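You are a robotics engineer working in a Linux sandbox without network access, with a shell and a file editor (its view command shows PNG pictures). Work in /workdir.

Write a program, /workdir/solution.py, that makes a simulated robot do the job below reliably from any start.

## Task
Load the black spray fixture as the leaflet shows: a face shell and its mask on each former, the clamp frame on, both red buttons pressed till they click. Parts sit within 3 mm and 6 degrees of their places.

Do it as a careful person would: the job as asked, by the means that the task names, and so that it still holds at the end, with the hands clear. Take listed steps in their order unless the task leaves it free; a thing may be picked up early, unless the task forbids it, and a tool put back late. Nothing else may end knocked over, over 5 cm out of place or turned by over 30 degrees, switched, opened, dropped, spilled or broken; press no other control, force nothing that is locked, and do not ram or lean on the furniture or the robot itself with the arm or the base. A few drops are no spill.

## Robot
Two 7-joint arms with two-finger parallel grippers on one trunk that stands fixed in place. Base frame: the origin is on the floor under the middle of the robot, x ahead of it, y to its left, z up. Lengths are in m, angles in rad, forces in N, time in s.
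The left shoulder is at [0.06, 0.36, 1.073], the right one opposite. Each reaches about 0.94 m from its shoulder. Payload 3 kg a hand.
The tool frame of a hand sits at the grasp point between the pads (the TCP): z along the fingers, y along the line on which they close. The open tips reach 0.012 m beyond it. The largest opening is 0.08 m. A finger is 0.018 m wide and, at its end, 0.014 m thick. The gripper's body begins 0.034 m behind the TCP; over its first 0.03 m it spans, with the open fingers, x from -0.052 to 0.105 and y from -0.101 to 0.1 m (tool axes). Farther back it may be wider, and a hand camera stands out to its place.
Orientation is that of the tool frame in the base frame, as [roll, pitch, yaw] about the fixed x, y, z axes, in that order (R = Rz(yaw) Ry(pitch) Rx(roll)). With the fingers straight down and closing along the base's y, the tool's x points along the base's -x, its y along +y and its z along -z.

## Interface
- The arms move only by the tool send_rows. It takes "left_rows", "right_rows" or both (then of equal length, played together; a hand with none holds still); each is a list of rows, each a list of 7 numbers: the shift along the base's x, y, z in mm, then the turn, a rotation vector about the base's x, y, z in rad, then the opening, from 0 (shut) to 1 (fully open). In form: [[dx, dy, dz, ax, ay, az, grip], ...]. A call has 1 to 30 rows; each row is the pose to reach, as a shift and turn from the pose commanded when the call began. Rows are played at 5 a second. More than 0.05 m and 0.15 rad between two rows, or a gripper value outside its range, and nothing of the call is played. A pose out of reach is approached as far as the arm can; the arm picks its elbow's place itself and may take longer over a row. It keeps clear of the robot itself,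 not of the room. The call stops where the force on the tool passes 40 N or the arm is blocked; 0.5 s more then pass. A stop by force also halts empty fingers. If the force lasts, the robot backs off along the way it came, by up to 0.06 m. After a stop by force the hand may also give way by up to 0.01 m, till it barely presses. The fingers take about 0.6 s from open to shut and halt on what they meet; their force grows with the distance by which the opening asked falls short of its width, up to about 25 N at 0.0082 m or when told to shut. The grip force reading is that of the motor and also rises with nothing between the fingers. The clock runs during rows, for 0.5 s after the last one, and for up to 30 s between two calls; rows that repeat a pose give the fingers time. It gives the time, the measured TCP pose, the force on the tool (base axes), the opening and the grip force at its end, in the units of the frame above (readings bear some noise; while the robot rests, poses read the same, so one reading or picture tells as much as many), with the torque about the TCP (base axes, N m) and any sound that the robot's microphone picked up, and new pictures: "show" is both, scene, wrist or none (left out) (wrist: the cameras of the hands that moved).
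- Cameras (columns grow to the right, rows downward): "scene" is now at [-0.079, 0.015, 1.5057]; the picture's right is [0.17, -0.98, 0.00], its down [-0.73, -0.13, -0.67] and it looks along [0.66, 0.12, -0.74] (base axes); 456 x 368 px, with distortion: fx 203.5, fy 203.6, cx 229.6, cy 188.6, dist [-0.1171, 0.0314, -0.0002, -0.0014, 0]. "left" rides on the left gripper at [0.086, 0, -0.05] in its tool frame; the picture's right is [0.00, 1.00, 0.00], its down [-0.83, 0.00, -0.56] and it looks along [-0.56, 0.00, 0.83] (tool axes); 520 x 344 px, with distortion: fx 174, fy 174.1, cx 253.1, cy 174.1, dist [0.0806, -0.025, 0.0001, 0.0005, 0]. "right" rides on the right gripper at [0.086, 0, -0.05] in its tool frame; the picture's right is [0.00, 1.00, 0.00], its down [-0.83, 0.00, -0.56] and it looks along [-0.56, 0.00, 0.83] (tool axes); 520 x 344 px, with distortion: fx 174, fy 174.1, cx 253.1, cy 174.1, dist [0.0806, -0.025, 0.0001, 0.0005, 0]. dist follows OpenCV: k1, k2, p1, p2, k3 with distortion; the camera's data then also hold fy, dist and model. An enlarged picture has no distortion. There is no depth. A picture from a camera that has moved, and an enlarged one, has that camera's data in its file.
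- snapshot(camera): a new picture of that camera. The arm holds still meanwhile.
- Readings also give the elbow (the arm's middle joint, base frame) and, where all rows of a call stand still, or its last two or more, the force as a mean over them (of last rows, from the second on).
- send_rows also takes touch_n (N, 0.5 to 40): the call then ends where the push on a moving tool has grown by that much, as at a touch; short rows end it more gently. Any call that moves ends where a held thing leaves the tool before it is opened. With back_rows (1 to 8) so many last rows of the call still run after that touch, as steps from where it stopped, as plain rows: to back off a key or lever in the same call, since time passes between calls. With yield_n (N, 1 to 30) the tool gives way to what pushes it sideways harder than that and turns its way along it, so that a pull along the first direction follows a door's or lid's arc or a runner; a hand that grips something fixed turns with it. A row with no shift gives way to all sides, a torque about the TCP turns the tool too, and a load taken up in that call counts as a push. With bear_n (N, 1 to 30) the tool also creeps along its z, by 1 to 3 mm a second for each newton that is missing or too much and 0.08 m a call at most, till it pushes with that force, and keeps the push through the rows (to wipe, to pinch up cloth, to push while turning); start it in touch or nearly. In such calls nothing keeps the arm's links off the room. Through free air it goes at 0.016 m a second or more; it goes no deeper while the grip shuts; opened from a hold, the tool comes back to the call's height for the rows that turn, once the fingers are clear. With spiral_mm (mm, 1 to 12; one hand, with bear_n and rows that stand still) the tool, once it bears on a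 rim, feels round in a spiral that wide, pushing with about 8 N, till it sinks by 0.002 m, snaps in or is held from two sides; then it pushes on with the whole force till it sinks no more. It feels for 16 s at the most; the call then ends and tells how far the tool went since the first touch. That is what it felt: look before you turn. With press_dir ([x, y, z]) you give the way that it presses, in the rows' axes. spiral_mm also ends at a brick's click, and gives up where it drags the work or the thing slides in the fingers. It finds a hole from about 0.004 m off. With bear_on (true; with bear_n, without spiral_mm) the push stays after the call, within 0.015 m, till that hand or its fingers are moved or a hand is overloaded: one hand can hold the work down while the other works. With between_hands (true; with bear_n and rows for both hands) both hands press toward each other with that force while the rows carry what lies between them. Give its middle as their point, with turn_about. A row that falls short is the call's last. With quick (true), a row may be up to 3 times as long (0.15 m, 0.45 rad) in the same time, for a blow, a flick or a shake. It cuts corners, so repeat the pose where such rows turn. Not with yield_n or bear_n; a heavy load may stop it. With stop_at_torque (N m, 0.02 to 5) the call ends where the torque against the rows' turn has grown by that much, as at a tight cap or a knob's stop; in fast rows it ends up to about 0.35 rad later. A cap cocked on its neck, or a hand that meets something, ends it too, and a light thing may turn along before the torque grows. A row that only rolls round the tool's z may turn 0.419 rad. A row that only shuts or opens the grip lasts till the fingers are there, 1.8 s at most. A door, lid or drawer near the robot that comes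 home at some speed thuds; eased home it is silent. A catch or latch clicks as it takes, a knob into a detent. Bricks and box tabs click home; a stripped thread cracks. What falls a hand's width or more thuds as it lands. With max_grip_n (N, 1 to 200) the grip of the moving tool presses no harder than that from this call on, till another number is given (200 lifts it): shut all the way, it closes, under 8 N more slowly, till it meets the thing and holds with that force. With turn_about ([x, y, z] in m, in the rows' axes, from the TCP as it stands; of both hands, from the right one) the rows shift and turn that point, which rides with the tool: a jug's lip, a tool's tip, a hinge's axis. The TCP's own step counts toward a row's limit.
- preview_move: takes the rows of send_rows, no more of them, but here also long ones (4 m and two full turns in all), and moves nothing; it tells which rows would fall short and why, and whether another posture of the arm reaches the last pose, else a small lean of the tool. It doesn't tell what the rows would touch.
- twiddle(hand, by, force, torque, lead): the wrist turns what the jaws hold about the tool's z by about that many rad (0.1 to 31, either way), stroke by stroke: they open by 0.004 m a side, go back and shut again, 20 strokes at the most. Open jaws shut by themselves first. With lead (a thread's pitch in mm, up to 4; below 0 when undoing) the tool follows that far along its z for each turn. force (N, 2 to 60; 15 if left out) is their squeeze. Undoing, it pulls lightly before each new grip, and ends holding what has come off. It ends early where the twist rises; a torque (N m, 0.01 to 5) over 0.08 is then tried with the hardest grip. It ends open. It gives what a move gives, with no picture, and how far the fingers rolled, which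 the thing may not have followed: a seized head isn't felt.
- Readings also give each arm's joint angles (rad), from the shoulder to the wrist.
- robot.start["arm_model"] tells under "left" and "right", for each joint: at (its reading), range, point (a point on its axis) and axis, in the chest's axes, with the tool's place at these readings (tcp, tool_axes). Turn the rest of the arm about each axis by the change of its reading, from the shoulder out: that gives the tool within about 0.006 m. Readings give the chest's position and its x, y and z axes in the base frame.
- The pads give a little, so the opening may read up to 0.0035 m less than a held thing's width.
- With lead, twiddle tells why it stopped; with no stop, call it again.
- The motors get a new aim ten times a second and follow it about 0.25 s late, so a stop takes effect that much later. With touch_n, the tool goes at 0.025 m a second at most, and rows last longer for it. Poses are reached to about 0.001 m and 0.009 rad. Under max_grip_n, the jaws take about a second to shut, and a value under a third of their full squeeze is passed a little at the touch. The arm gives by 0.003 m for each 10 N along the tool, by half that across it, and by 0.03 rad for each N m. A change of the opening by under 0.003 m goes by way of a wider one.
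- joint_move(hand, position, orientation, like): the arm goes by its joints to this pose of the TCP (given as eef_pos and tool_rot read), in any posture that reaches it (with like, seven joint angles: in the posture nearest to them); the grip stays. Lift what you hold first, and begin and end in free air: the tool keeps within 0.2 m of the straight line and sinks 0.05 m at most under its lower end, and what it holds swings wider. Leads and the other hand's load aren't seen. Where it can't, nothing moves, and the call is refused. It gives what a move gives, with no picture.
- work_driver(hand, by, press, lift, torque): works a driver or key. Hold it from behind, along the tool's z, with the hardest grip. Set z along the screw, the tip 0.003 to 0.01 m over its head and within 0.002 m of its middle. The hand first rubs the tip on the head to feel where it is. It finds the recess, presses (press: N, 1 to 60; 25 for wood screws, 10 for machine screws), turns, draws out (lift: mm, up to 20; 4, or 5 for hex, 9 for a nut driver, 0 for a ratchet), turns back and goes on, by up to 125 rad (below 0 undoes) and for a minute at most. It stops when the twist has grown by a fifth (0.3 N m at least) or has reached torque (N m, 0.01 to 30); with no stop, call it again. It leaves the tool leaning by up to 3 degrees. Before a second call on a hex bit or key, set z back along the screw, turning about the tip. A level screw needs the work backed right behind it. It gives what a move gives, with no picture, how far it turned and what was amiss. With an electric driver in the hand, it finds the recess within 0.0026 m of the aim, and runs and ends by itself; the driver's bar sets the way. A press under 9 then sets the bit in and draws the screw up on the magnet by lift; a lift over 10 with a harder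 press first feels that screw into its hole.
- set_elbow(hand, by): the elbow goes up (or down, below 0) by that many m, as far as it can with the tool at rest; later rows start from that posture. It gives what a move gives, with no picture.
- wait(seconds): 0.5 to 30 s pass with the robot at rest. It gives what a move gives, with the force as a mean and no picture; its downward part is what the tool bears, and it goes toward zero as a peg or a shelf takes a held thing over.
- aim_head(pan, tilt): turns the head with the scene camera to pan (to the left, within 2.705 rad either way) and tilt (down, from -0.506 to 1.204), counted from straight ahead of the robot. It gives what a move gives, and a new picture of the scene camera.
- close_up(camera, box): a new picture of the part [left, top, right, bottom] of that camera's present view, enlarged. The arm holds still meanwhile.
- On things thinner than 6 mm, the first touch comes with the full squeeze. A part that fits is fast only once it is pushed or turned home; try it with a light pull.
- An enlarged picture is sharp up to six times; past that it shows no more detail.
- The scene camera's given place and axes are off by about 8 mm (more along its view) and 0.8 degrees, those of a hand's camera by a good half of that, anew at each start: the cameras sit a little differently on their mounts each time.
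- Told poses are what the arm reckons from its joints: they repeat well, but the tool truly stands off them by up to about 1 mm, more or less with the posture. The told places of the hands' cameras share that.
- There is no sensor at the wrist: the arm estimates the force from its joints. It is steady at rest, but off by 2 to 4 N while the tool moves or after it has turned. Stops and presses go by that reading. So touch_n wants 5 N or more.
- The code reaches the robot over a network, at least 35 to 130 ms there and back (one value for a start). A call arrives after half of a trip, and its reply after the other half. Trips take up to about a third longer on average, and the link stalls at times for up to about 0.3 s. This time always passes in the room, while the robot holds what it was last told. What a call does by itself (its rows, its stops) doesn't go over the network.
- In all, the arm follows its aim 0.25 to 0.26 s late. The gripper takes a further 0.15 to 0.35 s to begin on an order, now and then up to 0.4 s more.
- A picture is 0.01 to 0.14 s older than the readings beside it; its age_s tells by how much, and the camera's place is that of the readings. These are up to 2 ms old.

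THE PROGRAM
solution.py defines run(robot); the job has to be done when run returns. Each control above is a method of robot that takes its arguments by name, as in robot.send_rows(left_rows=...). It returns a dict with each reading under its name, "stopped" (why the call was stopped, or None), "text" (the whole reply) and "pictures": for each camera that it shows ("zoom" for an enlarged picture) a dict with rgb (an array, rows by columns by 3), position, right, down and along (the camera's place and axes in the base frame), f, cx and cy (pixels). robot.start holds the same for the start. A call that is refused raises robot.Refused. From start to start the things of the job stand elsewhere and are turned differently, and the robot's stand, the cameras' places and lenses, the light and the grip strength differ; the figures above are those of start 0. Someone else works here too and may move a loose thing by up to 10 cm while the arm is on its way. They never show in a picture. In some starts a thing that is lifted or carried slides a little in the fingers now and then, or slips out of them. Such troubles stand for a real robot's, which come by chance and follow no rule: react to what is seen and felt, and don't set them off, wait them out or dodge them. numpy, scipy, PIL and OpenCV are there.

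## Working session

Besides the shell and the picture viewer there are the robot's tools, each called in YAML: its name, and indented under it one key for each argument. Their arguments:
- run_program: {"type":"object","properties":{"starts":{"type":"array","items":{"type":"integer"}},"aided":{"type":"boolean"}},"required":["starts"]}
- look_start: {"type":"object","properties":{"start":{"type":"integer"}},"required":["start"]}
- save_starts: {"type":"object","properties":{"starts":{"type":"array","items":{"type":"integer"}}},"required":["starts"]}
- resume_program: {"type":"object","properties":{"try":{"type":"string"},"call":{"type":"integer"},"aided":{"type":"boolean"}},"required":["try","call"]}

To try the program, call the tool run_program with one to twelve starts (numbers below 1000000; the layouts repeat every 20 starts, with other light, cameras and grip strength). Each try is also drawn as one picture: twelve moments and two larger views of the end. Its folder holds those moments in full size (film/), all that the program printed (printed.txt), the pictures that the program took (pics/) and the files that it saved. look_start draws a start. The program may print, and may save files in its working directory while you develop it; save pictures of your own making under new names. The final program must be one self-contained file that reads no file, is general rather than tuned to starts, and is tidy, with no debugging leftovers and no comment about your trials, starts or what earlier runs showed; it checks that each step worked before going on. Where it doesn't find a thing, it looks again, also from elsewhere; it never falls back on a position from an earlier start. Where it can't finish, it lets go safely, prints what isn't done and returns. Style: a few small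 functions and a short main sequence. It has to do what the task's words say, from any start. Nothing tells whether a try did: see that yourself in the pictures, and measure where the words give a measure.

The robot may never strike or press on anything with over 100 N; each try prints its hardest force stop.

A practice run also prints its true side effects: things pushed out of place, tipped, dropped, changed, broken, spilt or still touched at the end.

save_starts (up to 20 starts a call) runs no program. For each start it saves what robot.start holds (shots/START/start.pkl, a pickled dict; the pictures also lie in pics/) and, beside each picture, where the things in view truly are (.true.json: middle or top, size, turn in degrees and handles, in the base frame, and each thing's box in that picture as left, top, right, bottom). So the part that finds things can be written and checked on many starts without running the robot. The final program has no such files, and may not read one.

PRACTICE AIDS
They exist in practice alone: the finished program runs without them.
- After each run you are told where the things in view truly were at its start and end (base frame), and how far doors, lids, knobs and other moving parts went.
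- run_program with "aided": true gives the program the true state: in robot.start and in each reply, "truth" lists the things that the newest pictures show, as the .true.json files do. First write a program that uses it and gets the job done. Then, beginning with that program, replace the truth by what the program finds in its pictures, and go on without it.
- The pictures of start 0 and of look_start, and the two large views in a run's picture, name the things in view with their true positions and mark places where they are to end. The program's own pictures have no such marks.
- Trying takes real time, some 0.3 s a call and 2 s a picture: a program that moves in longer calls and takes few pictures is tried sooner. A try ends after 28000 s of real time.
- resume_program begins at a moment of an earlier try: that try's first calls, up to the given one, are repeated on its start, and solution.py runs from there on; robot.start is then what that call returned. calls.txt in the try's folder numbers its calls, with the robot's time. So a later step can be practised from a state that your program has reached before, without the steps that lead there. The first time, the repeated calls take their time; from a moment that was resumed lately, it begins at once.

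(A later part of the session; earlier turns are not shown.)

run_program:
  starts: [0,1,2,3,5,6,7,8,10,11,12,13]

```text
start 0: the program ran to its end; ended at 509 s after 314 calls; force stops 0; side effects: none; picture: runs/016_start0/film.png
truly, at the start (base frame, m): white face shell middle [0.49, -0.154, 0.762], turned -82.0 degrees; brass eye mask middle [0.687, 0.346, 0.765], turned -100.0 degrees; white face shell middle [0.486, -0.221, 0.762], turned -109.0 degrees; brass eye mask middle [0.822, 0.443, 0.765], turned -94.0 degrees; white face shell middle [0.572, -0.159, 0.762], turned -102.0 degrees; steel mouth mask middle [0.69, 0.497, 0.763], turned 110.0 degrees; white face shell middle [0.592, -0.225, 0.762], turned 1.0 degrees; steel mouth mask middle [0.819, 0.359, 0.765], turned -90.0 degrees; blue clamp frame middle [0.711, 0.114, 0.769], turned -105.0 degrees; red clamp button middle [0.759, -0.191, 0.761], turned 125.0 degrees; red clamp button middle [0.721, -0.098, 0.761], turned -111.0 degrees; wooden rest middle [0.711, 0.114, 0.756], turned -105.0 degrees; tray of face shells middle [0.53, -0.19, 0.757], turned -94.0 degrees; steel paint mask with 9 windows middle [0.4, 0.2, 0.76], turned -104.0 degrees; tray of face masks middle [0.761, 0.403, 0.757], turned -92.0 degrees; masking leaflet middle [0.944, 0.053, 0.883], turned -86.0 degrees
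truly, at the end (base frame, m): white face shell middle [0.59, 0.134, 0.77], turned -89.0 degrees; brass eye mask middle [0.59, 0.134, 0.777], turned -90.0 degrees; white face shell middle [0.59, 0.202, 0.77], turned -90.0 degrees; brass eye mask middle [0.59, 0.202, 0.777], turned -90.0 degrees; white face shell middle [0.589, -0.002, 0.77], turned -90.0 degrees; steel mouth mask middle [0.59, -0.002, 0.777], turned -90.0 degrees; white face shell middle [0.589, 0.066, 0.77], turned -90.0 degrees; steel mouth mask middle [0.59, 0.066, 0.777], turned -90.0 degrees; blue clamp frame middle [0.59, 0.099, 0.788], turned 90.0 degrees; red clamp button middle [0.59, -0.052, 0.806], turned 130.0 degrees; red clamp button middle [0.59, 0.252, 0.806], turned -112.0 degrees; green start button of the right fume booth middle [0.508, 0.604, 0.898], slid to -0.0 (shut 0.0, open 0.004); steel paint mask with 15 windows middle [0.41, 0.45, 0.761], turned -84.0 degrees; fan speed knob of the right fume booth middle [0.505, 0.598, 0.82], turned to 0.0 degrees (shut 0.0, open 120.0); small red tray middle [0.368, 0.71, 0.764], turned -86.0 degrees
truly, parts that move: red stop button of the right fume booth slides from 0 (shut) to 4 (open) mm: -0 at the start, -0 to -0 on the way, -0 at the end; green start button of the right fume booth slides from 0 (shut) to 4 (open) mm: -0 at the start, -0 to -0 on the way, -0 at the end; fan speed knob of the right fume booth turns from 0 (shut) to 120 (open) degrees: 0 at the start, 0 to 0 on the way, 0 at the end
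Trouble: a face shell is not where it was
Done.

start 1: the program ran to its end; ended at 515 s after 290 calls; force stops 0; side effects: none; picture: runs/016_start1/film.png
truly, at the start (base frame, m): white face shell middle [0.508, -0.144, 0.762], turned -80.0 degrees; brass eye mask middle [0.61, 0.399, 0.765], turned -90.0 degrees; white face shell middle [0.505, -0.212, 0.762], turned -107.0 degrees; brass eye mask middle [0.732, 0.478, 0.765], turned -95.0 degrees; white face shell middle [0.59, -0.147, 0.762], turned -100.0 degrees; steel mouth mask middle [0.614, 0.483, 0.765], turned -96.0 degrees; white face shell middle [0.587, -0.215, 0.762], turned -72.0 degrees; steel mouth mask middle [0.728, 0.394, 0.765], turned -91.0 degrees; blue clamp frame middle [0.723, 0.095, 0.769], turned -97.0 degrees; red clamp button middle [0.759, -0.238, 0.761], turned 69.0 degrees; red clamp button middle [0.696, -0.117, 0.761], turned 49.0 degrees; wooden rest middle [0.723, 0.095, 0.756], turned -97.0 degrees; tray of face shells middle [0.549, -0.18, 0.757], turned -92.0 degrees; steel paint mask with 9 windows middle [0.4, 0.2, 0.76], turned -104.0 degrees; masking leaflet middle [0.91, -0.013, 0.883], turned -89.0 degrees; tray of face masks middle [0.671, 0.438, 0.757], turned -93.0 degrees
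truly, at the end (base frame, m): white face shell middle [0.589, 0.066, 0.77], turned -90.0 degrees; brass eye mask middle [0.59, 0.202, 0.777], turned -90.0 degrees; white face shell middle [0.589, 0.202, 0.77], turned -90.0 degrees; brass eye mask middle [0.59, 0.134, 0.777], turned -90.0 degrees; white face shell middle [0.589, -0.002, 0.77], turned -90.0 degrees; steel mouth mask middle [0.59, -0.002, 0.777], turned -90.0 degrees; white face shell middle [0.589, 0.134, 0.77], turned -90.0 degrees; steel mouth mask middle [0.59, 0.066, 0.777], turned -90.0 degrees; blue clamp frame middle [0.59, 0.1, 0.788], turned 90.0 degrees; red clamp button middle [0.59, -0.052, 0.806], turned 70.0 degrees; red clamp button middle [0.59, 0.252, 0.806], turned 55.0 degrees; red stop button of the right fume booth middle [0.508, 0.598, 0.985], slid to -0.0 (shut 0.0, open 0.004); green start button of the right fume booth middle [0.508, 0.604, 0.898], slid to -0.0 (shut 0.0, open 0.004); fan speed knob of the right fume booth middle [0.505, 0.598, 0.82], turned to 0.0 degrees (shut 0.0, open 120.0); steel paint mask with 15 windows middle [0.41, 0.45, 0.761], turned -84.0 degrees; small red tray middle [0.368, 0.71, 0.764], turned -86.0 degrees
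truly, parts that move: red stop button of the right fume booth slides from 0 (shut) to 4 (open) mm: -0 at the start, -0 to -0 on the way, -0 at the end; green start button of the right fume booth slides from 0 (shut) to 4 (open) mm: -0 at the start, -0 to -0 on the way, -0 at the end; fan speed knob of the right fume booth turns from 0 (shut) to 120 (open) degrees: 0 at the start, 0 to 0 on the way, 0 at the end
Done.

start 2: the program ran to its end; ended at 250 s after 161 calls; force stops 1, the hardest at 40 N; side effects: none; picture: runs/016_start2/film.png
truly, at the start (base frame, m): white face shell middle [0.45, -0.156, 0.762], turned 39.0 degrees; brass eye mask middle [0.508, 0.35, 0.762], turned -159.0 degrees; white face shell middle [0.477, -0.228, 0.762], turned -95.0 degrees; brass eye mask middle [0.688, 0.475, 0.765], turned -87.0 degrees; white face shell middle [0.546, -0.147, 0.762], turned -88.0 degrees; steel mouth mask middle [0.57, 0.465, 0.765], turned -88.0 degrees; white face shell middle [0.558, -0.215, 0.762], turned -60.0 degrees; steel mouth mask middle [0.695, 0.391, 0.765], turned -83.0 degrees; blue clamp frame middle [0.679, 0.132, 0.769], turned -82.0 degrees; red clamp button middle [0.737, -0.068, 0.761], turned -44.0 degrees; red clamp button middle [0.759, -0.195, 0.761], turned 167.0 degrees; wooden rest middle [0.679, 0.132, 0.756], turned -82.0 degrees; tray of face shells middle [0.512, -0.188, 0.757], turned -80.0 degrees; masking leaflet middle [0.883, 0.066, 0.883], turned -90.0 degrees; steel paint mask with 9 windows middle [0.35, 0.2, 0.76], turned -104.0 degrees
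truly, at the end (base frame, m): white face shell middle [0.539, -0.002, 0.77], turned -90.0 degrees; brass eye mask middle [0.508, 0.35, 0.762], turned -159.0 degrees; white face shell middle [0.539, 0.202, 0.77], turned -90.0 degrees; brass eye mask middle [0.688, 0.475, 0.765], turned -87.0 degrees; white face shell middle [0.539, 0.066, 0.77], turned -90.0 degrees; steel mouth mask middle [0.57, 0.465, 0.765], turned -88.0 degrees; white face shell middle [0.539, 0.134, 0.77], turned -89.0 degrees; steel mouth mask middle [0.695, 0.391, 0.765], turned -83.0 degrees; blue clamp frame middle [0.679, 0.132, 0.769], turned -82.0 degrees; red clamp button middle [0.737, -0.068, 0.761], turned -44.0 degrees; red clamp button middle [0.759, -0.195, 0.761], turned 167.0 degrees; red stop button of the right fume booth middle [0.458, 0.598, 0.985], slid to -0.0 (shut 0.0, open 0.004); green start button of the right fume booth middle [0.458, 0.604, 0.898], slid to -0.0 (shut 0.0, open 0.004); fan speed knob of the right fume booth middle [0.455, 0.598, 0.82], turned to 0.0 degrees (shut 0.0, open 120.0); steel paint mask with 15 windows middle [0.36, 0.45, 0.761], turned -84.0 degrees; small red tray middle [0.318, 0.71, 0.764], turned -86.0 degrees
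truly, parts that move: red stop button of the right fume booth slides from 0 (shut) to 4 (open) mm: -0 at the start, -0 to -0 on the way, -0 at the end; green start button of the right fume booth slides from 0 (shut) to 4 (open) mm: -0 at the start, -0 to -0 on the way, -0 at the end; fan speed knob of the right fume booth turns from 0 (shut) to 120 (open) degrees: 0 at the start, 0 to 0 on the way, 0 at the end
Trouble: a face shell is not where it was
Trouble: the left arm was stopped (stopped in row 5 (left hand): the force on the tool passed its limit at 40 N (the readings are from afte
Giving up: the left arm was stopped (None)
Not done: ['brass eye mask', 'brass eye mask', 'steel mouth mask', 'steel mouth mask', 'clamp frame', 'red button', 'red button']

start 3: the program ran to its end; ended at 225 s after 204 calls; force stops 0; side effects: none; picture: runs/016_start3/film.png
truly, at the start (base frame, m): white face shell middle [0.501, -0.147, 0.762], turned -15.0 degrees; brass eye mask middle [0.64, 0.377, 0.765], turned -74.0 degrees; white face shell middle [0.523, -0.219, 0.762], turned -108.0 degrees; brass eye mask middle [0.737, 0.484, 0.765], turned -79.0 degrees; white face shell middle [0.609, -0.156, 0.762], turned -101.0 degrees; steel mouth mask middle [0.622, 0.459, 0.765], turned -80.0 degrees; white face shell middle [0.605, -0.225, 0.762], turned -73.0 degrees; steel mouth mask middle [0.755, 0.402, 0.765], turned -75.0 degrees; blue clamp frame middle [0.727, 0.08, 0.769], turned -94.0 degrees; red clamp button middle [0.703, -0.226, 0.761], turned -143.0 degrees; red clamp button middle [0.754, -0.236, 0.761], turned 46.0 degrees; wooden rest middle [0.727, 0.08, 0.756], turned -94.0 degrees; masking leaflet middle [0.911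, -0.051, 0.883], turned -85.0 degrees; steel paint mask with 9 windows middle [0.4, 0.2, 0.76], turned -104.0 degrees; tray of face shells middle [0.567, -0.188, 0.757], turned -93.0 degrees
truly, at the end (base frame, m): white face shell middle [0.589, 0.134, 0.77], turned -90.0 degrees; brass eye mask middle [0.64, 0.377, 0.765], turned -74.0 degrees; white face shell middle [0.523, -0.221, 0.762], turned -109.0 degrees; brass eye mask middle [0.737, 0.484, 0.765], turned -79.0 degrees; white face shell middle [0.586, 0.036, 0.776], turned -37.0 degrees; steel mouth mask middle [0.622, 0.459, 0.765], turned -80.0 degrees; white face shell middle [0.589, 0.202, 0.77], turned -90.0 degrees; steel mouth mask middle [0.755, 0.402, 0.765], turned -75.0 degrees; blue clamp frame middle [0.727, 0.08, 0.769], turned -94.0 degrees; red clamp button middle [0.703, -0.226, 0.761], turned -143.0 degrees; red clamp button middle [0.754, -0.236, 0.761], turned 46.0 degrees; green start button of the right fume booth middle [0.508, 0.604, 0.898], slid to -0.0 (shut 0.0, open 0.004); fan speed knob of the right fume booth middle [0.505, 0.598, 0.82], turned to 0.0 degrees (shut 0.0, open 120.0); steel paint mask with 15 windows middle [0.41, 0.45, 0.761], turned -84.0 degrees; small red tray middle [0.368, 0.71, 0.764], turned -86.0 degrees
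truly, parts that move: red stop button of the right fume booth slides from 0 (shut) to 4 (open) mm: -0 at the start, -0 to -0 on the way, -0 at the end; green start button of the right fume booth slides from 0 (shut) to 4 (open) mm: -0 at the start, -0 to -0 on the way, -0 at the end; fan speed knob of the right fume booth turns from 0 (shut) to 120 (open) degrees: 0 at the start, 0 to 0 on the way, 0 at the end
Trouble: a finger met something beside the face shell
Trouble: the right arm was stopped (stopped in row 22 (right hand): the held thing left the tool; the commanded pose is now the measured on
Trouble: no hand can take the face shell
Trouble: no hand can take the face shell
Trouble: no hand can take the face shell
Giving up: the face shell could not be loaded
Not done: ['face shell', 'face shell', 'brass eye mask', 'brass eye mask', 'steel mouth mask', 'steel mouth mask', 'clamp frame', 'red butto

start 5: the program ran to its end; ended at 502 s after 302 calls; force stops 0; side effects: none; picture: runs/016_start5/film.png
truly, at the start (base frame, m): white face shell middle [0.469, -0.164, 0.762], turned -68.0 degrees; brass eye mask middle [0.661, 0.368, 0.765], turned -91.0 degrees; white face shell middle [0.481, -0.23, 0.762], turned -95.0 degrees; brass eye mask middle [0.785, 0.442, 0.765], turned -96.0 degrees; white face shell middle [0.55, -0.149, 0.762], turned -88.0 degrees; steel mouth mask middle [0.667, 0.451, 0.765], turned -97.0 degrees; white face shell middle [0.562, -0.216, 0.762], turned -60.0 degrees; steel mouth mask middle [0.779, 0.359, 0.765], turned -92.0 degrees; blue clamp frame middle [0.724, 0.113, 0.769], turned -91.0 degrees; red clamp button middle [0.708, -0.145, 0.761], turned -96.0 degrees; red clamp button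 middle [0.705, -0.226, 0.761], turned 179.0 degrees; steel paint mask with 9 windows middle [0.4, 0.2, 0.76], turned -104.0 degrees; tray of face shells middle [0.516, -0.189, 0.757], turned -80.0 degrees; wooden rest middle [0.724, 0.113, 0.756], turned -91.0 degrees; steel paint mask with 15 windows middle [0.41, 0.45, 0.761], turned -84.0 degrees
truly, at the end (base frame, m): white face shell middle [0.589, 0.134, 0.77], turned -90.0 degrees; brass eye mask middle [0.59, 0.202, 0.777], turned -90.0 degrees; white face shell middle [0.589, 0.066, 0.77], turned -90.0 degrees; brass eye mask middle [0.59, 0.134, 0.777], turned -90.0 degrees; white face shell middle [0.589, -0.002, 0.77], turned -90.0 degrees; steel mouth mask middle [0.59, -0.002, 0.777], turned -90.0 degrees; white face shell middle [0.589, 0.202, 0.77], turned -91.0 degrees; steel mouth mask middle [0.59, 0.066, 0.777], turned -90.0 degrees; blue clamp frame middle [0.59, 0.1, 0.788], turned -90.0 degrees; red clamp button middle [0.59, -0.052, 0.806], turned -96.0 degrees; red clamp button middle [0.59, 0.252, 0.808], turned -180.0 degrees; red stop button of the right fume booth middle [0.508, 0.598, 0.985], slid to -0.0 (shut 0.0, open 0.004); green start button of the right fume booth middle [0.508, 0.604, 0.898], slid to -0.0 (shut 0.0, open 0.004); steel paint mask with 15 windows middle [0.41, 0.45, 0.761], turned -84.0 degrees; fan speed knob of the right fume booth middle [0.505, 0.598, 0.82], turned to 0.0 degrees (shut 0.0, open 120.0); small red tray middle [0.368, 0.71, 0.764], turned -86.0 degrees
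truly, parts that move: red stop button of the right fume booth slides from 0 (shut) to 4 (open) mm: -0 at the start, -0 to -0 on the way, -0 at the end; green start button of the right fume booth slides from 0 (shut) to 4 (open) mm: -0 at the start, -0 to -0 on the way, -0 at the end; fan speed knob of the right fume booth turns from 0 (shut) to 120 (open) degrees: 0 at the start, 0 to 0 on the way, 0 at the end
Trouble: a face shell is not where it was
Done.

start 6: the program ran to its end; ended at 499 s after 284 calls; force stops 0; side effects: none; picture: runs/016_start6/film.png
truly, at the start (base frame, m): white face shell middle [0.505, -0.156, 0.762], turned -74.0 degrees; brass eye mask middle [0.597, 0.383, 0.765], turned -92.0 degrees; white face shell middle [0.509, -0.223, 0.762], turned -101.0 degrees; brass eye mask middle [0.721, 0.456, 0.765], turned -97.0 degrees; white face shell middle [0.586, -0.15, 0.762], turned -94.0 degrees; steel mouth mask middle [0.604, 0.466, 0.765], turned -98.0 degrees; white face shell middle [0.616, -0.227, 0.762], turned 104.0 degrees; steel mouth mask middle [0.714, 0.373, 0.765], turned -93.0 degrees; blue clamp frame middle [0.695, 0.1, 0.769], turned -90.0 degrees; red clamp button middle [0.71, -0.12, 0.761], turned 109.0 degrees; red clamp button middle [0.804, -0.179, 0.761], turned 179.0 degrees; tray of face shells middle [0.549, -0.187, 0.757], turned -86.0 degrees; wooden rest middle [0.695, 0.1, 0.756], turned -90.0 degrees; steel paint mask with 9 windows middle [0.4, 0.2, 0.76], turned -104.0 degrees; tray of face masks middle [0.659, 0.419, 0.757], turned -95.0 degrees; red stop button of the right fume booth middle [0.508, 0.598, 0.985], slid to -0.0 (shut 0.0, open 0.004)
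truly, at the end (base frame, m): white face shell middle [0.59, 0.202, 0.77], turned -91.0 degrees; brass eye mask middle [0.59, 0.202, 0.777], turned -90.0 degrees; white face shell middle [0.589, 0.066, 0.77], turned -90.0 degrees; brass eye mask middle [0.59, 0.134, 0.777], turned -90.0 degrees; white face shell middle [0.59, 0.134, 0.77], turned -90.0 degrees; steel mouth mask middle [0.59, -0.002, 0.777], turned -90.0 degrees; white face shell middle [0.589, -0.002, 0.77], turned -91.0 degrees; steel mouth mask middle [0.59, 0.066, 0.777], turned -90.0 degrees; blue clamp frame middle [0.59, 0.099, 0.788], turned -90.0 degrees; red clamp button middle [0.59, 0.252, 0.806], turned 116.0 degrees; red clamp button middle [0.59, -0.052, 0.806], turned -177.0 degrees; red stop button of the right fume booth middle [0.508, 0.598, 0.985], slid to -0.0 (shut 0.0, open 0.004); green start button of the right fume booth middle [0.508, 0.604, 0.898], slid to -0.0 (shut 0.0, open 0.004); steel paint mask with 15 windows middle [0.41, 0.45, 0.761], turned -84.0 degrees; fan speed knob of the right fume booth middle [0.505, 0.598, 0.82], turned to 0.0 degrees (shut 0.0, open 120.0); small red tray middle [0.368, 0.71, 0.764], turned -86.0 degrees
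truly, parts that move: red stop button of the right fume booth slides from 0 (shut) to 4 (open) mm: -0 at the start, -0 to -0 on the way, -0 at the end; green start button of the right fume booth slides from 0 (shut) to 4 (open) mm: -0 at the start, -0 to -0 on the way, -0 at the end; fan speed knob of the right fume booth turns from 0 (shut) to 120 (open) degrees: 0 at the start, 0 to 0 on the way, 0 at the end
Done.

start 7: the program ran to its end; ended at 494 s after 284 calls; force stops 0; side effects: none; picture: runs/016_start7/film.png
truly, at the start (base frame, m): white face shell middle [0.496, -0.132, 0.762], turned -122.0 degrees; brass eye mask middle [0.642, 0.36, 0.765], turned -73.0 degrees; white face shell middle [0.508, -0.214, 0.762], turned -105.0 degrees; brass eye mask middle [0.737, 0.47, 0.765], turned -78.0 degrees; white face shell middle [0.59, -0.146, 0.762], turned -98.0 degrees; steel mouth mask middle [0.622, 0.442, 0.765], turned -79.0 degrees; white face shell middle [0.59, -0.214, 0.762], turned -70.0 degrees; steel mouth mask middle [0.757, 0.389, 0.765], turned -74.0 degrees; blue clamp frame middle [0.715, 0.083, 0.769], turned -81.0 degrees; red clamp button middle [0.823, -0.263, 0.761], turned -130.0 degrees; red clamp button middle [0.695, -0.186, 0.761], turned 31.0 degrees; steel paint mask with 9 windows middle [0.4, 0.2, 0.76], turned -104.0 degrees; wooden rest middle [0.715, 0.083, 0.756], turned -81.0 degrees; tray of face shells middle [0.55, -0.18, 0.757], turned -90.0 degrees; steel paint mask with 15 windows middle [0.41, 0.45, 0.761], turned -84.0 degrees; tray of face masks middle [0.69, 0.415, 0.757], turned -76.0 degrees
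truly, at the end (base frame, m): white face shell middle [0.589, 0.134, 0.77], turned -89.0 degrees; brass eye mask middle [0.59, 0.202, 0.777], turned -90.0 degrees; white face shell middle [0.589, 0.066, 0.77], turned -91.0 degrees; brass eye mask middle [0.59, 0.134, 0.777], turned -90.0 degrees; white face shell middle [0.589, -0.002, 0.77], turned -90.0 degrees; steel mouth mask middle [0.59, -0.002, 0.777], turned -90.0 degrees; white face shell middle [0.589, 0.202, 0.77], turned -90.0 degrees; steel mouth mask middle [0.59, 0.066, 0.777], turned -90.0 degrees; blue clamp frame middle [0.59, 0.1, 0.788], turned -90.0 degrees; red clamp button middle [0.59, -0.052, 0.806], turned -131.0 degrees; red clamp button middle [0.59, 0.252, 0.806], turned 38.0 degrees; red stop button of the right fume booth middle [0.508, 0.598, 0.985], slid to -0.0 (shut 0.0, open 0.004); green start button of the right fume booth middle [0.508, 0.604, 0.898], slid to -0.0 (shut 0.0, open 0.004); fan speed knob of the right fume booth middle [0.505, 0.598, 0.82], turned to 0.0 degrees (shut 0.0, open 120.0); steel paint mask with 15 windows middle [0.41, 0.45, 0.761], turned -84.0 degrees; small red tray middle [0.368, 0.71, 0.764], turned -86.0 degrees
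truly, parts that move: red stop button of the right fume booth slides from 0 (shut) to 4 (open) mm: -0 at the start, -0 to -0 on the way, -0 at the end; green start button of the right fume booth slides from 0 (shut) to 4 (open) mm: -0 at the start, -0 to -0 on the way, -0 at the end; fan speed knob of the right fume booth turns from 0 (shut) to 120 (open) degrees: 0 at the start, 0 to 0 on the way, 0 at the end
Done.

start 8: the program ran to its end; ended at 463 s after 264 calls; force stops 0; side effects: none; picture: runs/016_start8/film.png
truly, at the start (base frame, m): white face shell middle [0.535, -0.157, 0.762], turned -82.0 degrees; brass eye mask middle [0.688, 0.364, 0.765], turned -75.0 degrees; white face shell middle [0.53, -0.224, 0.762], turned -109.0 degrees; brass eye mask middle [0.785, 0.472, 0.765], turned -80.0 degrees; white face shell middle [0.617, -0.163, 0.762], turned -102.0 degrees; steel mouth mask middle [0.641, 0.494, 0.763], turned -95.0 degrees; white face shell middle [0.612, -0.231, 0.762], turned -74.0 degrees; steel mouth mask middle [0.803, 0.39, 0.765], turned -76.0 degrees; blue clamp frame middle [0.726, 0.079, 0.769], turned -100.0 degrees; red clamp button middle [0.726, -0.252, 0.761], turned -138.0 degrees; red clamp button middle [0.405, -0.195, 0.761], turned -41.0 degrees; steel paint mask with 9 windows middle [0.4, 0.2, 0.76], turned -104.0 degrees; tray of face shells middle [0.575, -0.194, 0.757], turned -94.0 degrees; wooden rest middle [0.726, 0.079, 0.756], turned -100.0 degrees
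truly, at the end (base frame, m): white face shell middle [0.589, 0.202, 0.77], turned -90.0 degrees; brass eye mask middle [0.59, 0.202, 0.777], turned -90.0 degrees; white face shell middle [0.589, 0.066, 0.77], turned -90.0 degrees; brass eye mask middle [0.59, 0.134, 0.777], turned -90.0 degrees; white face shell middle [0.589, -0.002, 0.77], turned -90.0 degrees; steel mouth mask middle [0.59, -0.002, 0.777], turned -90.0 degrees; white face shell middle [0.589, 0.134, 0.77], turned -89.0 degrees; steel mouth mask middle [0.59, 0.066, 0.777], turned -90.0 degrees; blue clamp frame middle [0.59, 0.1, 0.788], turned 90.0 degrees; red clamp button middle [0.59, -0.052, 0.806], turned -141.0 degrees; red clamp button middle [0.59, 0.252, 0.806], turned -40.0 degrees; red stop button of the right fume booth middle [0.508, 0.598, 0.985], slid to -0.0 (shut 0.0, open 0.004); green start button of the right fume booth middle [0.508, 0.604, 0.898], slid to -0.0 (shut 0.0, open 0.004); steel paint mask with 15 windows middle [0.41, 0.45, 0.761], turned -84.0 degrees; fan speed knob of the right fume booth middle [0.505, 0.598, 0.82], turned to 0.0 degrees (shut 0.0, open 120.0); small red tray middle [0.368, 0.71, 0.764], turned -86.0 degrees
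truly, parts that move: red stop button of the right fume booth slides from 0 (shut) to 4 (open) mm: -0 at the start, -0 to -0 on the way, -0 at the end; green start button of the right fume booth slides from 0 (shut) to 4 (open) mm: -0 at the start, -0 to -0 on the way, -0 at the end; fan speed knob of the right fume booth turns from 0 (shut) to 120 (open) degrees: 0 at the start, 0 to 0 on the way, 0 at the end
Done.

start 10: the program ran to its end; ended at 455 s after 262 calls; force stops 0; side effects: none; picture: runs/016_start10/film.png
truly, at the start (base frame, m): white face shell middle [0.505, -0.209, 0.762], turned -74.0 degrees; brass eye mask middle [0.647, 0.334, 0.765], turned -86.0 degrees; white face shell middle [0.509, -0.276, 0.762], turned -101.0 degrees; brass eye mask middle [0.764, 0.419, 0.765], turned -91.0 degrees; white face shell middle [0.586, -0.203, 0.762], turned -94.0 degrees; steel mouth mask middle [0.646, 0.418, 0.765], turned -92.0 degrees; white face shell middle [0.591, -0.271, 0.762], turned -66.0 degrees; steel mouth mask middle [0.765, 0.335, 0.765], turned -87.0 degrees; blue clamp frame middle [0.708, 0.017, 0.769], turned -94.0 degrees; red clamp button middle [0.721, -0.232, 0.761], turned -112.0 degrees; red clamp button middle [0.72, -0.3, 0.761], turned 153.0 degrees; steel paint mask with 9 windows middle [0.4, 0.15, 0.76], turned -104.0 degrees; tray of face shells middle [0.549, -0.24, 0.757], turned -86.0 degrees; wooden rest middle [0.708, 0.017, 0.756], turned -94.0 degrees
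truly, at the end (base frame, m): white face shell middle [0.589, 0.084, 0.77], turned -90.0 degrees; brass eye mask middle [0.59, 0.152, 0.777], turned -90.0 degrees; white face shell middle [0.589, -0.052, 0.77], turned -90.0 degrees; brass eye mask middle [0.59, 0.084, 0.777], turned -90.0 degrees; white face shell middle [0.589, 0.016, 0.77], turned -89.0 degrees; steel mouth mask middle [0.59, -0.052, 0.777], turned -90.0 degrees; white face shell middle [0.589, 0.152, 0.77], turned -90.0 degrees; steel mouth mask middle [0.59, 0.016, 0.777], turned -90.0 degrees; blue clamp frame middle [0.59, 0.05, 0.788], turned -90.0 degrees; red clamp button middle [0.59, -0.102, 0.808], turned -112.0 degrees; red clamp button middle [0.59, 0.202, 0.806], turned 152.0 degrees; red stop button of the right fume booth middle [0.508, 0.548, 0.985], slid to -0.0 (shut 0.0, open 0.004); green start button of the right fume booth middle [0.508, 0.554, 0.898], slid to -0.0 (shut 0.0, open 0.004); fan speed knob of the right fume booth middle [0.505, 0.548, 0.82], turned to 0.0 degrees (shut 0.0, open 120.0); steel paint mask with 15 windows middle [0.41, 0.4, 0.761], turned -84.0 degrees; small red tray middle [0.368, 0.66, 0.764], turned -86.0 degrees
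truly, parts that move: red stop button of the right fume booth slides from 0 (shut) to 4 (open) mm: -0 at the start, -0 to -0 on the way, -0 at the end; green start button of the right fume booth slides from 0 (shut) to 4 (open) mm: -0 at the start, -0 to -0 on the way, -0 at the end; fan speed knob of the right fume booth turns from 0 (shut) to 120 (open) degrees: 0 at the start, 0 to 0 on the way, 0 at the end
Done.

start 11: the program ran to its end; ended at 492 s after 290 calls; force stops 0; side effects: none; picture: runs/016_start11/film.png
truly, at the start (base frame, m): white face shell middle [0.507, -0.163, 0.762], turned -81.0 degrees; brass eye mask middle [0.607, 0.36, 0.765], turned -68.0 degrees; white face shell middle [0.495, -0.246, 0.762], turned 74.0 degrees; brass eye mask middle [0.691, 0.478, 0.765], turned -73.0 degrees; white face shell middle [0.589, -0.167, 0.762], turned -101.0 degrees; steel mouth mask middle [0.579, 0.439, 0.765], turned -74.0 degrees; white face shell middle [0.586, -0.235, 0.762], turned -73.0 degrees; steel mouth mask middle [0.719, 0.398, 0.765], turned -69.0 degrees; blue clamp frame middle [0.665, 0.092, 0.769], turned -98.0 degrees; red clamp button middle [0.36, -0.142, 0.761], turned -38.0 degrees; red clamp button middle [0.702, -0.222, 0.761], turned 137.0 degrees; steel paint mask with 9 windows middle [0.35, 0.2, 0.76], turned -104.0 degrees; wooden rest middle [0.665, 0.092, 0.756], turned -98.0 degrees; tray of face shells middle [0.548, -0.199, 0.757], turned -93.0 degrees; tray of face masks middle [0.649, 0.419, 0.757], turned -71.0 degrees; steel paint mask with 15 windows middle [0.36, 0.45, 0.761], turned -84.0 degrees
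truly, at the end (base frame, m): white face shell middle [0.539, 0.202, 0.77], turned -90.0 degrees; brass eye mask middle [0.54, 0.202, 0.777], turned -90.0 degrees; white face shell middle [0.539, -0.002, 0.77], turned -91.0 degrees; brass eye mask middle [0.54, 0.134, 0.777], turned -90.0 degrees; white face shell middle [0.539, 0.066, 0.77], turned -91.0 degrees; steel mouth mask middle [0.54, -0.002, 0.777], turned -90.0 degrees; white face shell middle [0.539, 0.134, 0.77], turned -90.0 degrees; steel mouth mask middle [0.54, 0.066, 0.777], turned -90.0 degrees; blue clamp frame middle [0.54, 0.1, 0.788], turned -90.0 degrees; red clamp button middle [0.54, 0.252, 0.806], turned -39.0 degrees; red clamp button middle [0.54, -0.052, 0.806], turned 134.0 degrees; red stop button of the right fume booth middle [0.458, 0.598, 0.985], slid to -0.0 (shut 0.0, open 0.004); green start button of the right fume booth middle [0.458, 0.604, 0.898], slid to -0.0 (shut 0.0, open 0.004); fan speed knob of the right fume booth middle [0.455, 0.598, 0.82], turned to 0.0 degrees (shut 0.0, open 120.0); steel paint mask with 15 windows middle [0.36, 0.45, 0.761], turned -84.0 degrees; small red tray middle [0.318, 0.71, 0.764], turned -86.0 degrees
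truly, parts that move: red stop button of the right fume booth slides from 0 (shut) to 4 (open) mm: -0 at the start, -0 to -0 on the way, -0 at the end; green start button of the right fume booth slides from 0 (shut) to 4 (open) mm: -0 at the start, -0 to -0 on the way, -0 at the end; fan speed knob of the right fume booth turns from 0 (shut) to 120 (open) degrees: 0 at the start, 0 to 0 on the way, 0 at the end
Trouble: the right arm was stopped (stopped in row 14 (right hand): the held thing left the tool; the commanded pose is now the measured on
Done.

start 12: the program ran to its end; ended at 286 s after 208 calls; force stops 4, the hardest at 40 N; side effects: none; picture: runs/016_start12/film.png
truly, at the start (base frame, m): white face shell middle [0.508, -0.146, 0.762], turned -78.0 degrees; brass eye mask middle [0.617, 0.383, 0.765], turned -101.0 degrees; white face shell middle [0.508, -0.214, 0.762], turned -105.0 degrees; brass eye mask middle [0.743, 0.475, 0.765], turned -87.0 degrees; white face shell middle [0.59, -0.146, 0.762], turned -98.0 degrees; steel mouth mask middle [0.625, 0.465, 0.765], turned -88.0 degrees; white face shell middle [0.605, -0.222, 0.762], turned -118.0 degrees; steel mouth mask middle [0.746, 0.356, 0.765], turned 101.0 degrees; blue clamp frame middle [0.733, 0.13, 0.769], turned -85.0 degrees; red clamp button middle [0.723, -0.145, 0.761], turned 48.0 degrees; red clamp button middle [0.398, -0.175, 0.761], turned -177.0 degrees; tray of face shells middle [0.55, -0.18, 0.757], turned -90.0 degrees; wooden rest middle [0.733, 0.13, 0.756], turned -85.0 degrees; tray of face masks middle [0.688, 0.428, 0.757], turned -85.0 degrees; steel paint mask with 9 windows middle [0.4, 0.2, 0.76], turned -104.0 degrees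; red stop button of the right fume booth middle [0.508, 0.598, 0.985], slid to -0.0 (shut 0.0, open 0.004)
truly, at the end (base frame, m): white face shell middle [0.589, 0.134, 0.77], turned -90.0 degrees; brass eye mask middle [0.617, 0.383, 0.765], turned -101.0 degrees; white face shell middle [0.589, 0.202, 0.77], turned -90.0 degrees; brass eye mask middle [0.743, 0.475, 0.765], turned -87.0 degrees; white face shell middle [0.589, 0.066, 0.77], turned -90.0 degrees; steel mouth mask middle [0.625, 0.465, 0.765], turned -88.0 degrees; white face shell middle [0.589, -0.002, 0.77], turned -89.0 degrees; steel mouth mask middle [0.746, 0.356, 0.765], turned 101.0 degrees; blue clamp frame middle [0.733, 0.13, 0.769], turned -85.0 degrees; red clamp button middle [0.723, -0.145, 0.761], turned 48.0 degrees; red clamp button middle [0.398, -0.175, 0.761], turned -177.0 degrees; green start button of the right fume booth middle [0.508, 0.604, 0.898], slid to -0.0 (shut 0.0, open 0.004); steel paint mask with 15 windows middle [0.41, 0.45, 0.761], turned -84.0 degrees; fan speed knob of the right fume booth middle [0.505, 0.598, 0.82], turned to 0.0 degrees (shut 0.0, open 120.0); small red tray middle [0.368, 0.71, 0.764], turned -86.0 degrees
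truly, parts that move: red stop button of the right fume booth slides from 0 (shut) to 4 (open) mm: -0 at the start, -0 to -0 on the way, -0 at the end; green start button of the right fume booth slides from 0 (shut) to 4 (open) mm: -0 at the start, -0 to -0 on the way, -0 at the end; fan speed knob of the right fume booth turns from 0 (shut) to 120 (open) degrees: 0 at the start, 0 to 0 on the way, 0 at the end
Trouble: the left arm was stopped (stopped in row 8 (left hand): the force on the tool passed its limit at 40 N (the readings are from afte
Trouble: the left arm was stopped (stopped in row 7 (left hand): the force on the tool passed its limit at 40 N (the readings are from afte
Trouble: the left arm was stopped (stopped in row 7 (left hand): the force on the tool passed its limit at 40 N (the readings are from afte
Trouble: the left arm was stopped (stopped in row 7 (left hand): the force on the tool passed its limit at 40 N (the readings are from afte
Giving up: the brass eye mask could not be loaded
Not done: ['brass eye mask', 'brass eye mask', 'steel mouth mask', 'steel mouth mask', 'clamp frame', 'red button', 'red button']

start 13: the program ran to its end; ended at 522 s after 337 calls; force stops 0; side effects: none; picture: runs/016_start13/film.png
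truly, at the start (base frame, m): white face shell middle [0.308, -0.158, 0.762], turned -84.0 degrees; brass eye mask middle [0.571, 0.36, 0.765], turned -66.0 degrees; white face shell middle [0.301, -0.225, 0.762], turned -111.0 degrees; brass eye mask middle [0.652, 0.48, 0.765], turned -71.0 degrees; white face shell middle [0.39, -0.166, 0.762], turned -104.0 degrees; steel mouth mask middle [0.541, 0.439, 0.765], turned -72.0 degrees; white face shell middle [0.383, -0.234, 0.762], turned -76.0 degrees; steel mouth mask middle [0.682, 0.402, 0.765], turned -67.0 degrees; blue clamp frame middle [0.597, 0.087, 0.769], turned -84.0 degrees; red clamp button middle [0.597, -0.177, 0.761], turned -115.0 degrees; red clamp button middle [0.648, -0.254, 0.761], turned -133.0 degrees; steel paint mask with 9 windows middle [0.3, 0.2, 0.76], turned -104.0 degrees; wooden rest middle [0.597, 0.087, 0.756], turned -84.0 degrees; tray of face shells middle [0.347, -0.196, 0.757], turned -96.0 degrees
truly, at the end (base frame, m): white face shell middle [0.489, 0.066, 0.77], turned -89.0 degrees; brass eye mask middle [0.49, 0.202, 0.777], turned -90.0 degrees; white face shell middle [0.489, 0.134, 0.77], turned -90.0 degrees; brass eye mask middle [0.49, 0.134, 0.777], turned -90.0 degrees; white face shell middle [0.489, -0.002, 0.77], turned -89.0 degrees; steel mouth mask middle [0.49, -0.002, 0.777], turned -90.0 degrees; white face shell middle [0.489, 0.202, 0.77], turned -90.0 degrees; steel mouth mask middle [0.49, 0.066, 0.777], turned -90.0 degrees; blue clamp frame middle [0.49, 0.099, 0.788], turned -90.0 degrees; red clamp button middle [0.49, 0.252, 0.806], turned -116.0 degrees; red clamp button middle [0.49, -0.052, 0.808], turned -138.0 degrees; red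 stop button of the right fume booth middle [0.408, 0.598, 0.985], slid to -0.0 (shut 0.0, open 0.004); green start button of the right fume booth middle [0.408, 0.604, 0.898], slid to -0.0 (shut 0.0, open 0.004); fan speed knob of the right fume booth middle [0.405, 0.598, 0.82], turned to 0.0 degrees (shut 0.0, open 120.0); steel paint mask with 15 windows middle [0.31, 0.45, 0.761], turned -84.0 degrees; small red tray middle [0.268, 0.71, 0.764], turned -86.0 degrees
truly, parts that move: red stop button of the right fume booth slides from 0 (shut) to 4 (open) mm: -0 at the start, -0 to -0 on the way, -0 at the end; green start button of the right fume booth slides from 0 (shut) to 4 (open) mm: -0 at the start, -0 to -0 on the way, -0 at the end; fan speed knob of the right fume booth turns from 0 (shut) to 120 (open) degrees: 0 at the start, 0 to 0 on the way, 0 at the end
Trouble: the left arm was stopped (stopped in row 7 (left hand): the held thing left the tool; the commanded pose is now the measured one)
Trouble: a face shell is not where it was
Trouble: a clamp frame is not where it was
Done.
```

```bash
cd /workdir/runs; for s in 5 10 13 7; do echo == $s; awk '/LOAD.*red button/{p=1} p' 016_start$s/log.txt | grep -v "meas\|before\|width\|grip" | grep -v "spot red button (0...[0-9]* -*0.[0-9]* 0.7[45]" | sed 's/stopped in row//; s/   move//' | cut -c1-135; done
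```

```text
== 5
 694 LOAD 11 red button 152 clock 386.3
 736  right STOP  10 (right hand): touch miss [-0.3 0.5 5.9|-0.3 -0.3 0.1] F [-0.2  0.6  0.4] w22.9 
 786   lower True [0.0 -0.0 -0.1|0.0 0.2 -0.1] F [-3.9 -0.7  1.4]
 788  left ok miss [-0.1 0.1 0.1|0.0 -0.1 -0.1] F [-0.4 -0.5 -1.8] w31.7 ['heard: snap']
 790 [74] spot red button (0.5904 0.2526 0.7969 y-1 t0.0) d[-0.1 -0.2 0.1|0.0 -0.0 -0.6] m0.92
 791  left ok miss [0.1 -0.1 -0.2|0.0 0.0 0.0] F [ 0.  -0.4 -1.3] w0.0 
 792  left ok miss [0.4 -0.3 0.6|-0.1 0.3 0.0] F [-0.3  0.9 -0.3] w0.0 
 794  left STOP  9 (left hand): touch miss [0.1 0.5 13.8|0.0 -0.1 0.1] F [-1.4 -1.   2.3] w0.0 
 795  left ok miss [-0.1 -0.3 -0.4|0.0 -0.2 0.1] F [ 0.5 -0.8  0.2] w0.0 
 795 LOAD 12 red button -152 clock 460.6
 827   lower True [-0.4 -0.0 0.1|-0.3 0.1 -0.3] F [-5.6 -1.5  3.1]
 832 [78] spot red button (0.5903 -0.0503 0.7969 y-1 t0.0) d[-0.2 0.9 0.0|-0.0 0.0 -0.6] m0.95
 833  right ok miss [-0.1 0.1 -0.1|0.0 -0.0 0.0] F [-0.1 -1.  -1.7] w0.0 
 834  right ok miss [-0.6 -0.1 0.3|0.2 0.0 0.1] F [-1.7 -0.9  1. ] w0.0 
 837  right STOP  9 (right hand): touch miss [-0.4 -0.2 12.8|0.2 0.0 0.0] F [ 1.5  0.7 -0.7] w0.0 ['heard: snap']
 838  right ok miss [0.7 -1.0 -0.5|-0.3 -0.1 0.1] F [ 0.4  0.5 -1.8] w0.0 
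 842 Done.
== 10
 663 LOAD 10 red button 152 clock 377.0
 707   lower True [-0.2 -0.1 -0.2|-0.1 0.1 0.0] F [-3.  -1.4  2.8]
 711 [57] spot red button (0.5907 0.2023 0.7974 y2 t0.0) d[0.4 0.0 0.2|0.0 0.0 1.9] m0.93
 712  right ok miss [0.0 0.1 -0.2|-0.0 0.0 -0.0] F [ 0.  -0.3 -0.8] w0.0 
 713  right ok miss [-0.3 -0.2 0.3|-0.1 0.1 -0.0] F [0.1 0.2 0.9] w0.0 
 716  right STOP  10 (right hand): touch miss [0.0 1.2 12.3|0.0 -0.0 -0.0] F [-0.4 -0.9 -0.2] w0.0 ['heard: snap']
 719  right ok miss [0.1 -0.5 -0.1|0.0 -0.0 -0.0] F [-2.  -0.5 -1.1] w0.0 
 719 LOAD 11 red button -152 clock 420.0
 750   lower True [-0.3 0.2 0.2|0.0 0.3 0.0] F [-2.8 -1.6  1.2]
 751  right ok miss [0.2 -0.0 -1.0|0.0 -0.0 0.0] F [-1.5 -1.1 -0.9] w31.9 ['heard: snap']
 755 [61] spot red button (0.5903 -0.1020 0.7974 y2 t0.0) d[-0.2 -0.2 0.1|0.0 0.0 1.7] m0.94
 756  right ok miss [-0.4 -0.1 -0.4|0.0 -0.0 0.0] F [-1.7  0.  -2.3] w0.0 
 757  right ok miss [0.4 -0.4 0.4|0.1 0.1 0.0] F [-1.  -1.9 -2. ] w0.0 
 760  right STOP  9 (right hand): touch miss [0.2 0.4 12.8|0.1 0.1 0.0] F [-1.4  0.6  2.8] w0.0 
 761  right ok miss [0.1 -0.6 -0.3|-0.2 -0.3 -0.0] F [-1.3  1.1 -0.5] w0.0 
 765 Done.
== 13
 808 LOAD 13 red button 152 clock 442.7
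 848   lower True [0.0 0.2 -0.0|0.0 -0.1 0.1] F [-1.  -2.7  2.7]
 852 [94] spot red button (0.4902 0.2516 0.7970 y1 t0.0) d[0.1 0.0 0.1|0.0 0.0 1.0] m0.90
 854  left ok miss [0.2 -0.2 0.1|-0.0 0.0 -0.0] F [ 1.3 -1.  -3.1] w0.0 
 855  left ok miss [0.2 0.2 0.4|-0.0 -0.2 -0.1] F [-0.5 -1.3 -1.9] w0.0 
 857  left STOP  7 (left hand): touch miss [0.0 -0.0 12.0|-0.0 -0.2 0.0] F [-1.1  0.2  1.9] w0.0 ['heard: snap']
 859  left ok miss [0.1 0.1 0.6|-0.1 0.1 0.4] F [ 1.   0.1 -2.1] w0.0 
 859 LOAD 14 red button -152 clock 479.1
 894   lower True [0.1 0.2 0.3|0.0 -0.1 -0.0] F [-1.3  0.   2.6]
 897 [98] spot red button (0.4894 -0.0520 0.7971 y-1 t0.1) d[-0.1 0.5 0.1|-0.0 0.1 -0.7] m0.92
 899  right ok miss [-0.0 -0.3 -0.2|-0.0 0.0 0.0] F [-0.8  0.9 -0.5] w0.0 
 899  right ok miss [-0.9 -0.0 0.2|0.0 -0.0 -0.0] F [-0.6  0.2  0.1] w0.0 
 902  right STOP  9 (right hand): touch miss [-0.5 0.3 12.6|0.0 -0.0 -0.0] F [-0.5  0.1  1.1] w0.0 ['heard: snap']
 903  right ok miss [0.6 -0.5 -0.1|0.0 -0.0 -0.0] F [-0.8  0.3  0.6] w0.0 
 908 Done.
== 7
 661 LOAD 10 red button 152 clock 375.1
 705  right STOP  10 (right hand): touch miss [0.6 0.3 6.2|-0.1 -0.3 -0.2] F [0.1 0.6 0. ] w22.8 
 759   lower True [-0.2 0.0 -0.1|0.1 -0.0 -0.1] F [-4.9 -0.5  1.5]
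 765 [60] spot red button (0.5892 0.2518 0.7964 y-1 t0.0) d[-0.3 0.2 0.1|-0.0 0.0 -1.0] m0.92
 766  left ok miss [-0.0 -0.1 0.2|0.0 0.0 -0.0] F [-0.1  0.5 -1.7] w0.0 
 767  left ok miss [-0.1 -0.5 0.1|0.1 0.2 -0.0] F [-0.4  1.7  0. ] w0.0 
 770  left STOP  10 (left hand): touch miss [0.4 -0.1 12.6|0.1 0.3 -0.0] F [0.3 1.2 1.2] w0.0 ['heard: snap']
 772  left ok miss [-0.2 0.4 -0.8|-0.4 -0.3 -0.0] F [ 0.6 -1.1 -1.3] w0.0 
 772 LOAD 11 red button -152 clock 449.0
 812   lower True [0.1 0.0 0.3|-0.0 -0.0 0.1] F [-4.7 -0.4  5.3]
 817 [64] spot red button (0.5900 -0.0522 0.7964 y1 t0.0) d[0.6 0.2 0.1|0.0 0.0 1.5] m0.92
 818  right ok miss [-0.0 0.1 -0.2|0.0 0.0 -0.0] F [1.4 0.6 0.5] w0.0 
 819  right ok miss [0.4 -0.1 0.7|0.3 0.4 -0.0] F [-0.3  0.2  0.8] w0.0 
 822  right STOP  9 (right hand): touch miss [-0.1 0.3 12.5|0.0 -0.1 0.1] F [ 1.6  0.  -0.1] w0.0 ['heard: snap']
 823  right ok miss [-0.0 -0.1 -0.9|0.1 -0.1 0.1] F [ 1.2 -0.2  0. ] w0.0 
 829 Done.
```

```bash
cd /workdir/runs; tail -19 016_start13/calls.txt | tr '\n' ';'; echo; for s in 2 12; do grep -B3 -A3 -m1 "passed its limit" 016_start$s/log.txt | cut -c1-110,190-330; done; grep -A2 -B3 "left the tool" 016_start{3,11,13}/log.txt | grep "grip\|move\|LETGO" | cut -c1-75,150-260
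```

```text
319 492.0 s send_rows;320 494.3 s send_rows;321 495.5 s send_rows;322 500.5 s send_rows;323 501.8 s send_rows;324 501.9 s close_up;325 502.9 s send_rows;326 504.9 s send_rows;327 506.2 s send_rows;328 507.4 s send_rows;329 509.0 s send_rows;330 509.1 s close_up;331 511.1 s send_rows;332 512.1 s send_rows;333 514.5 s send_rows;334 515.7 s send_rows;335 518.6 s send_rows;336 520.4 s send_rows;337 521.6 s set_elbow;
 443   lower True [0.1 -0.0 0.7|-0.0 -0.3 0.2] F [-3.  -2.2  9.2]
 449 [45] spot face shell (0.5400 -0.0020 0.7620 y-1 t0.1) d[0.1 0.2 0.1|0.1 -0.1 -1.4] m0.95
 449 LOAD 6 brass eye mask 102 clock 228.6
 462    move left STOP stopped in row 5 (left hand): the force on the tool passed its limit at 40 N (the readi-2.3 29.4 22.4|0.4 0.5 -0.3] F [ 1.4 -3.8 -2.3] w76.3 
 462 Trouble: the left arm was stopped (stopped in row 5 (left hand): the force on the tool passed its limit aasured one)
 462 LETGO clock 242.4 ['(0.6571 0.4914 0.8704 y93 t0.6)', '(0.3302 -0.4795 1.1229 y-0 t0.1)']
 465    move left STOP None miss [-8.9 1.1 7.2|0.2 -0.4 0.1] F [-0.7 -1.5 -0.3] w76.3 
 397   lower True [0.4 -0.5 -0.2|-0.0 0.0 0.2] F [-1.3 -2.5  1.6]
 402 [29] spot face shell (0.5903 -0.0008 0.7619 y0 t0.2) d[0.3 0.7 0.2|0.1 -0.2 0.1] m0.96
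 402 LOAD 5 brass eye mask 102 clock 203.7
 417    move left STOP stopped in row 8 (left hand): the force on the tool passed its limit at 40 N (the readi-0.8 17.0 9.2|0.7 0.2 0.1] F [-1.8 -1.8 -4.2] w76.3 
 417 Trouble: the left arm was stopped (stopped in row 8 (left hand): the force on the tool passed its limit aasured one)
 417 LETGO clock 218.3 ['(0.7249 0.4938 0.8569 y93 t0.7)', '(0.3306 -0.4801 1.1233 y0 t0.1)']
 431 [30] spot tray (0.6874 0.4288 0.7498 y5 t0.3) d[0.2 0.0 0.0|0.2 -0.2 0.0] m0.75
016_start3/log.txt- 398 grip face shell right grasp [6.4 -2.0 23.0|0.0 0.0 
016_start3/log.txt: 413    move right STOP stopped in row 22 (right hand): iss [-0.1 -0.6 17.6|-0.0 0.2 0.1] F [-0.5  0.  -0.5] w0.0 
016_start3/log.txt- 413 LETGO clock 189.8 ['(0.3297 0.4800 1.1235 y-0 t0.3)
016_start11/log.txt- 343 grip face shell right grasp [6.4 -2.0 23.0|0.0 0.0
016_start11/log.txt: 353    move right STOP stopped in row 14 (right hand):miss [-22.4 -130.9 33.5|-0.1 -0.4 -6.4] F [-0.5 -0.1 -0.3] w0.0 
016_start11/log.txt- 353 LETGO clock 173.2 ['(0.3302 0.4794 1.1238 y0 t0.1)
016_start13/log.txt- 307 grip face shell left grasp [6.4 -2.0 23.0|0.0 0.0 
016_start13/log.txt: 316    move left STOP stopped in row 7 (left hand): ths [-246.0 -185.2 -5.0|0.0 -0.3 5.8] F [-0.9  1.  -1. ] w0.0 
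016_start13/log.txt- 316 LETGO clock 146.2 ['(0.3335 -0.1298 0.7973 y27 t0.
```

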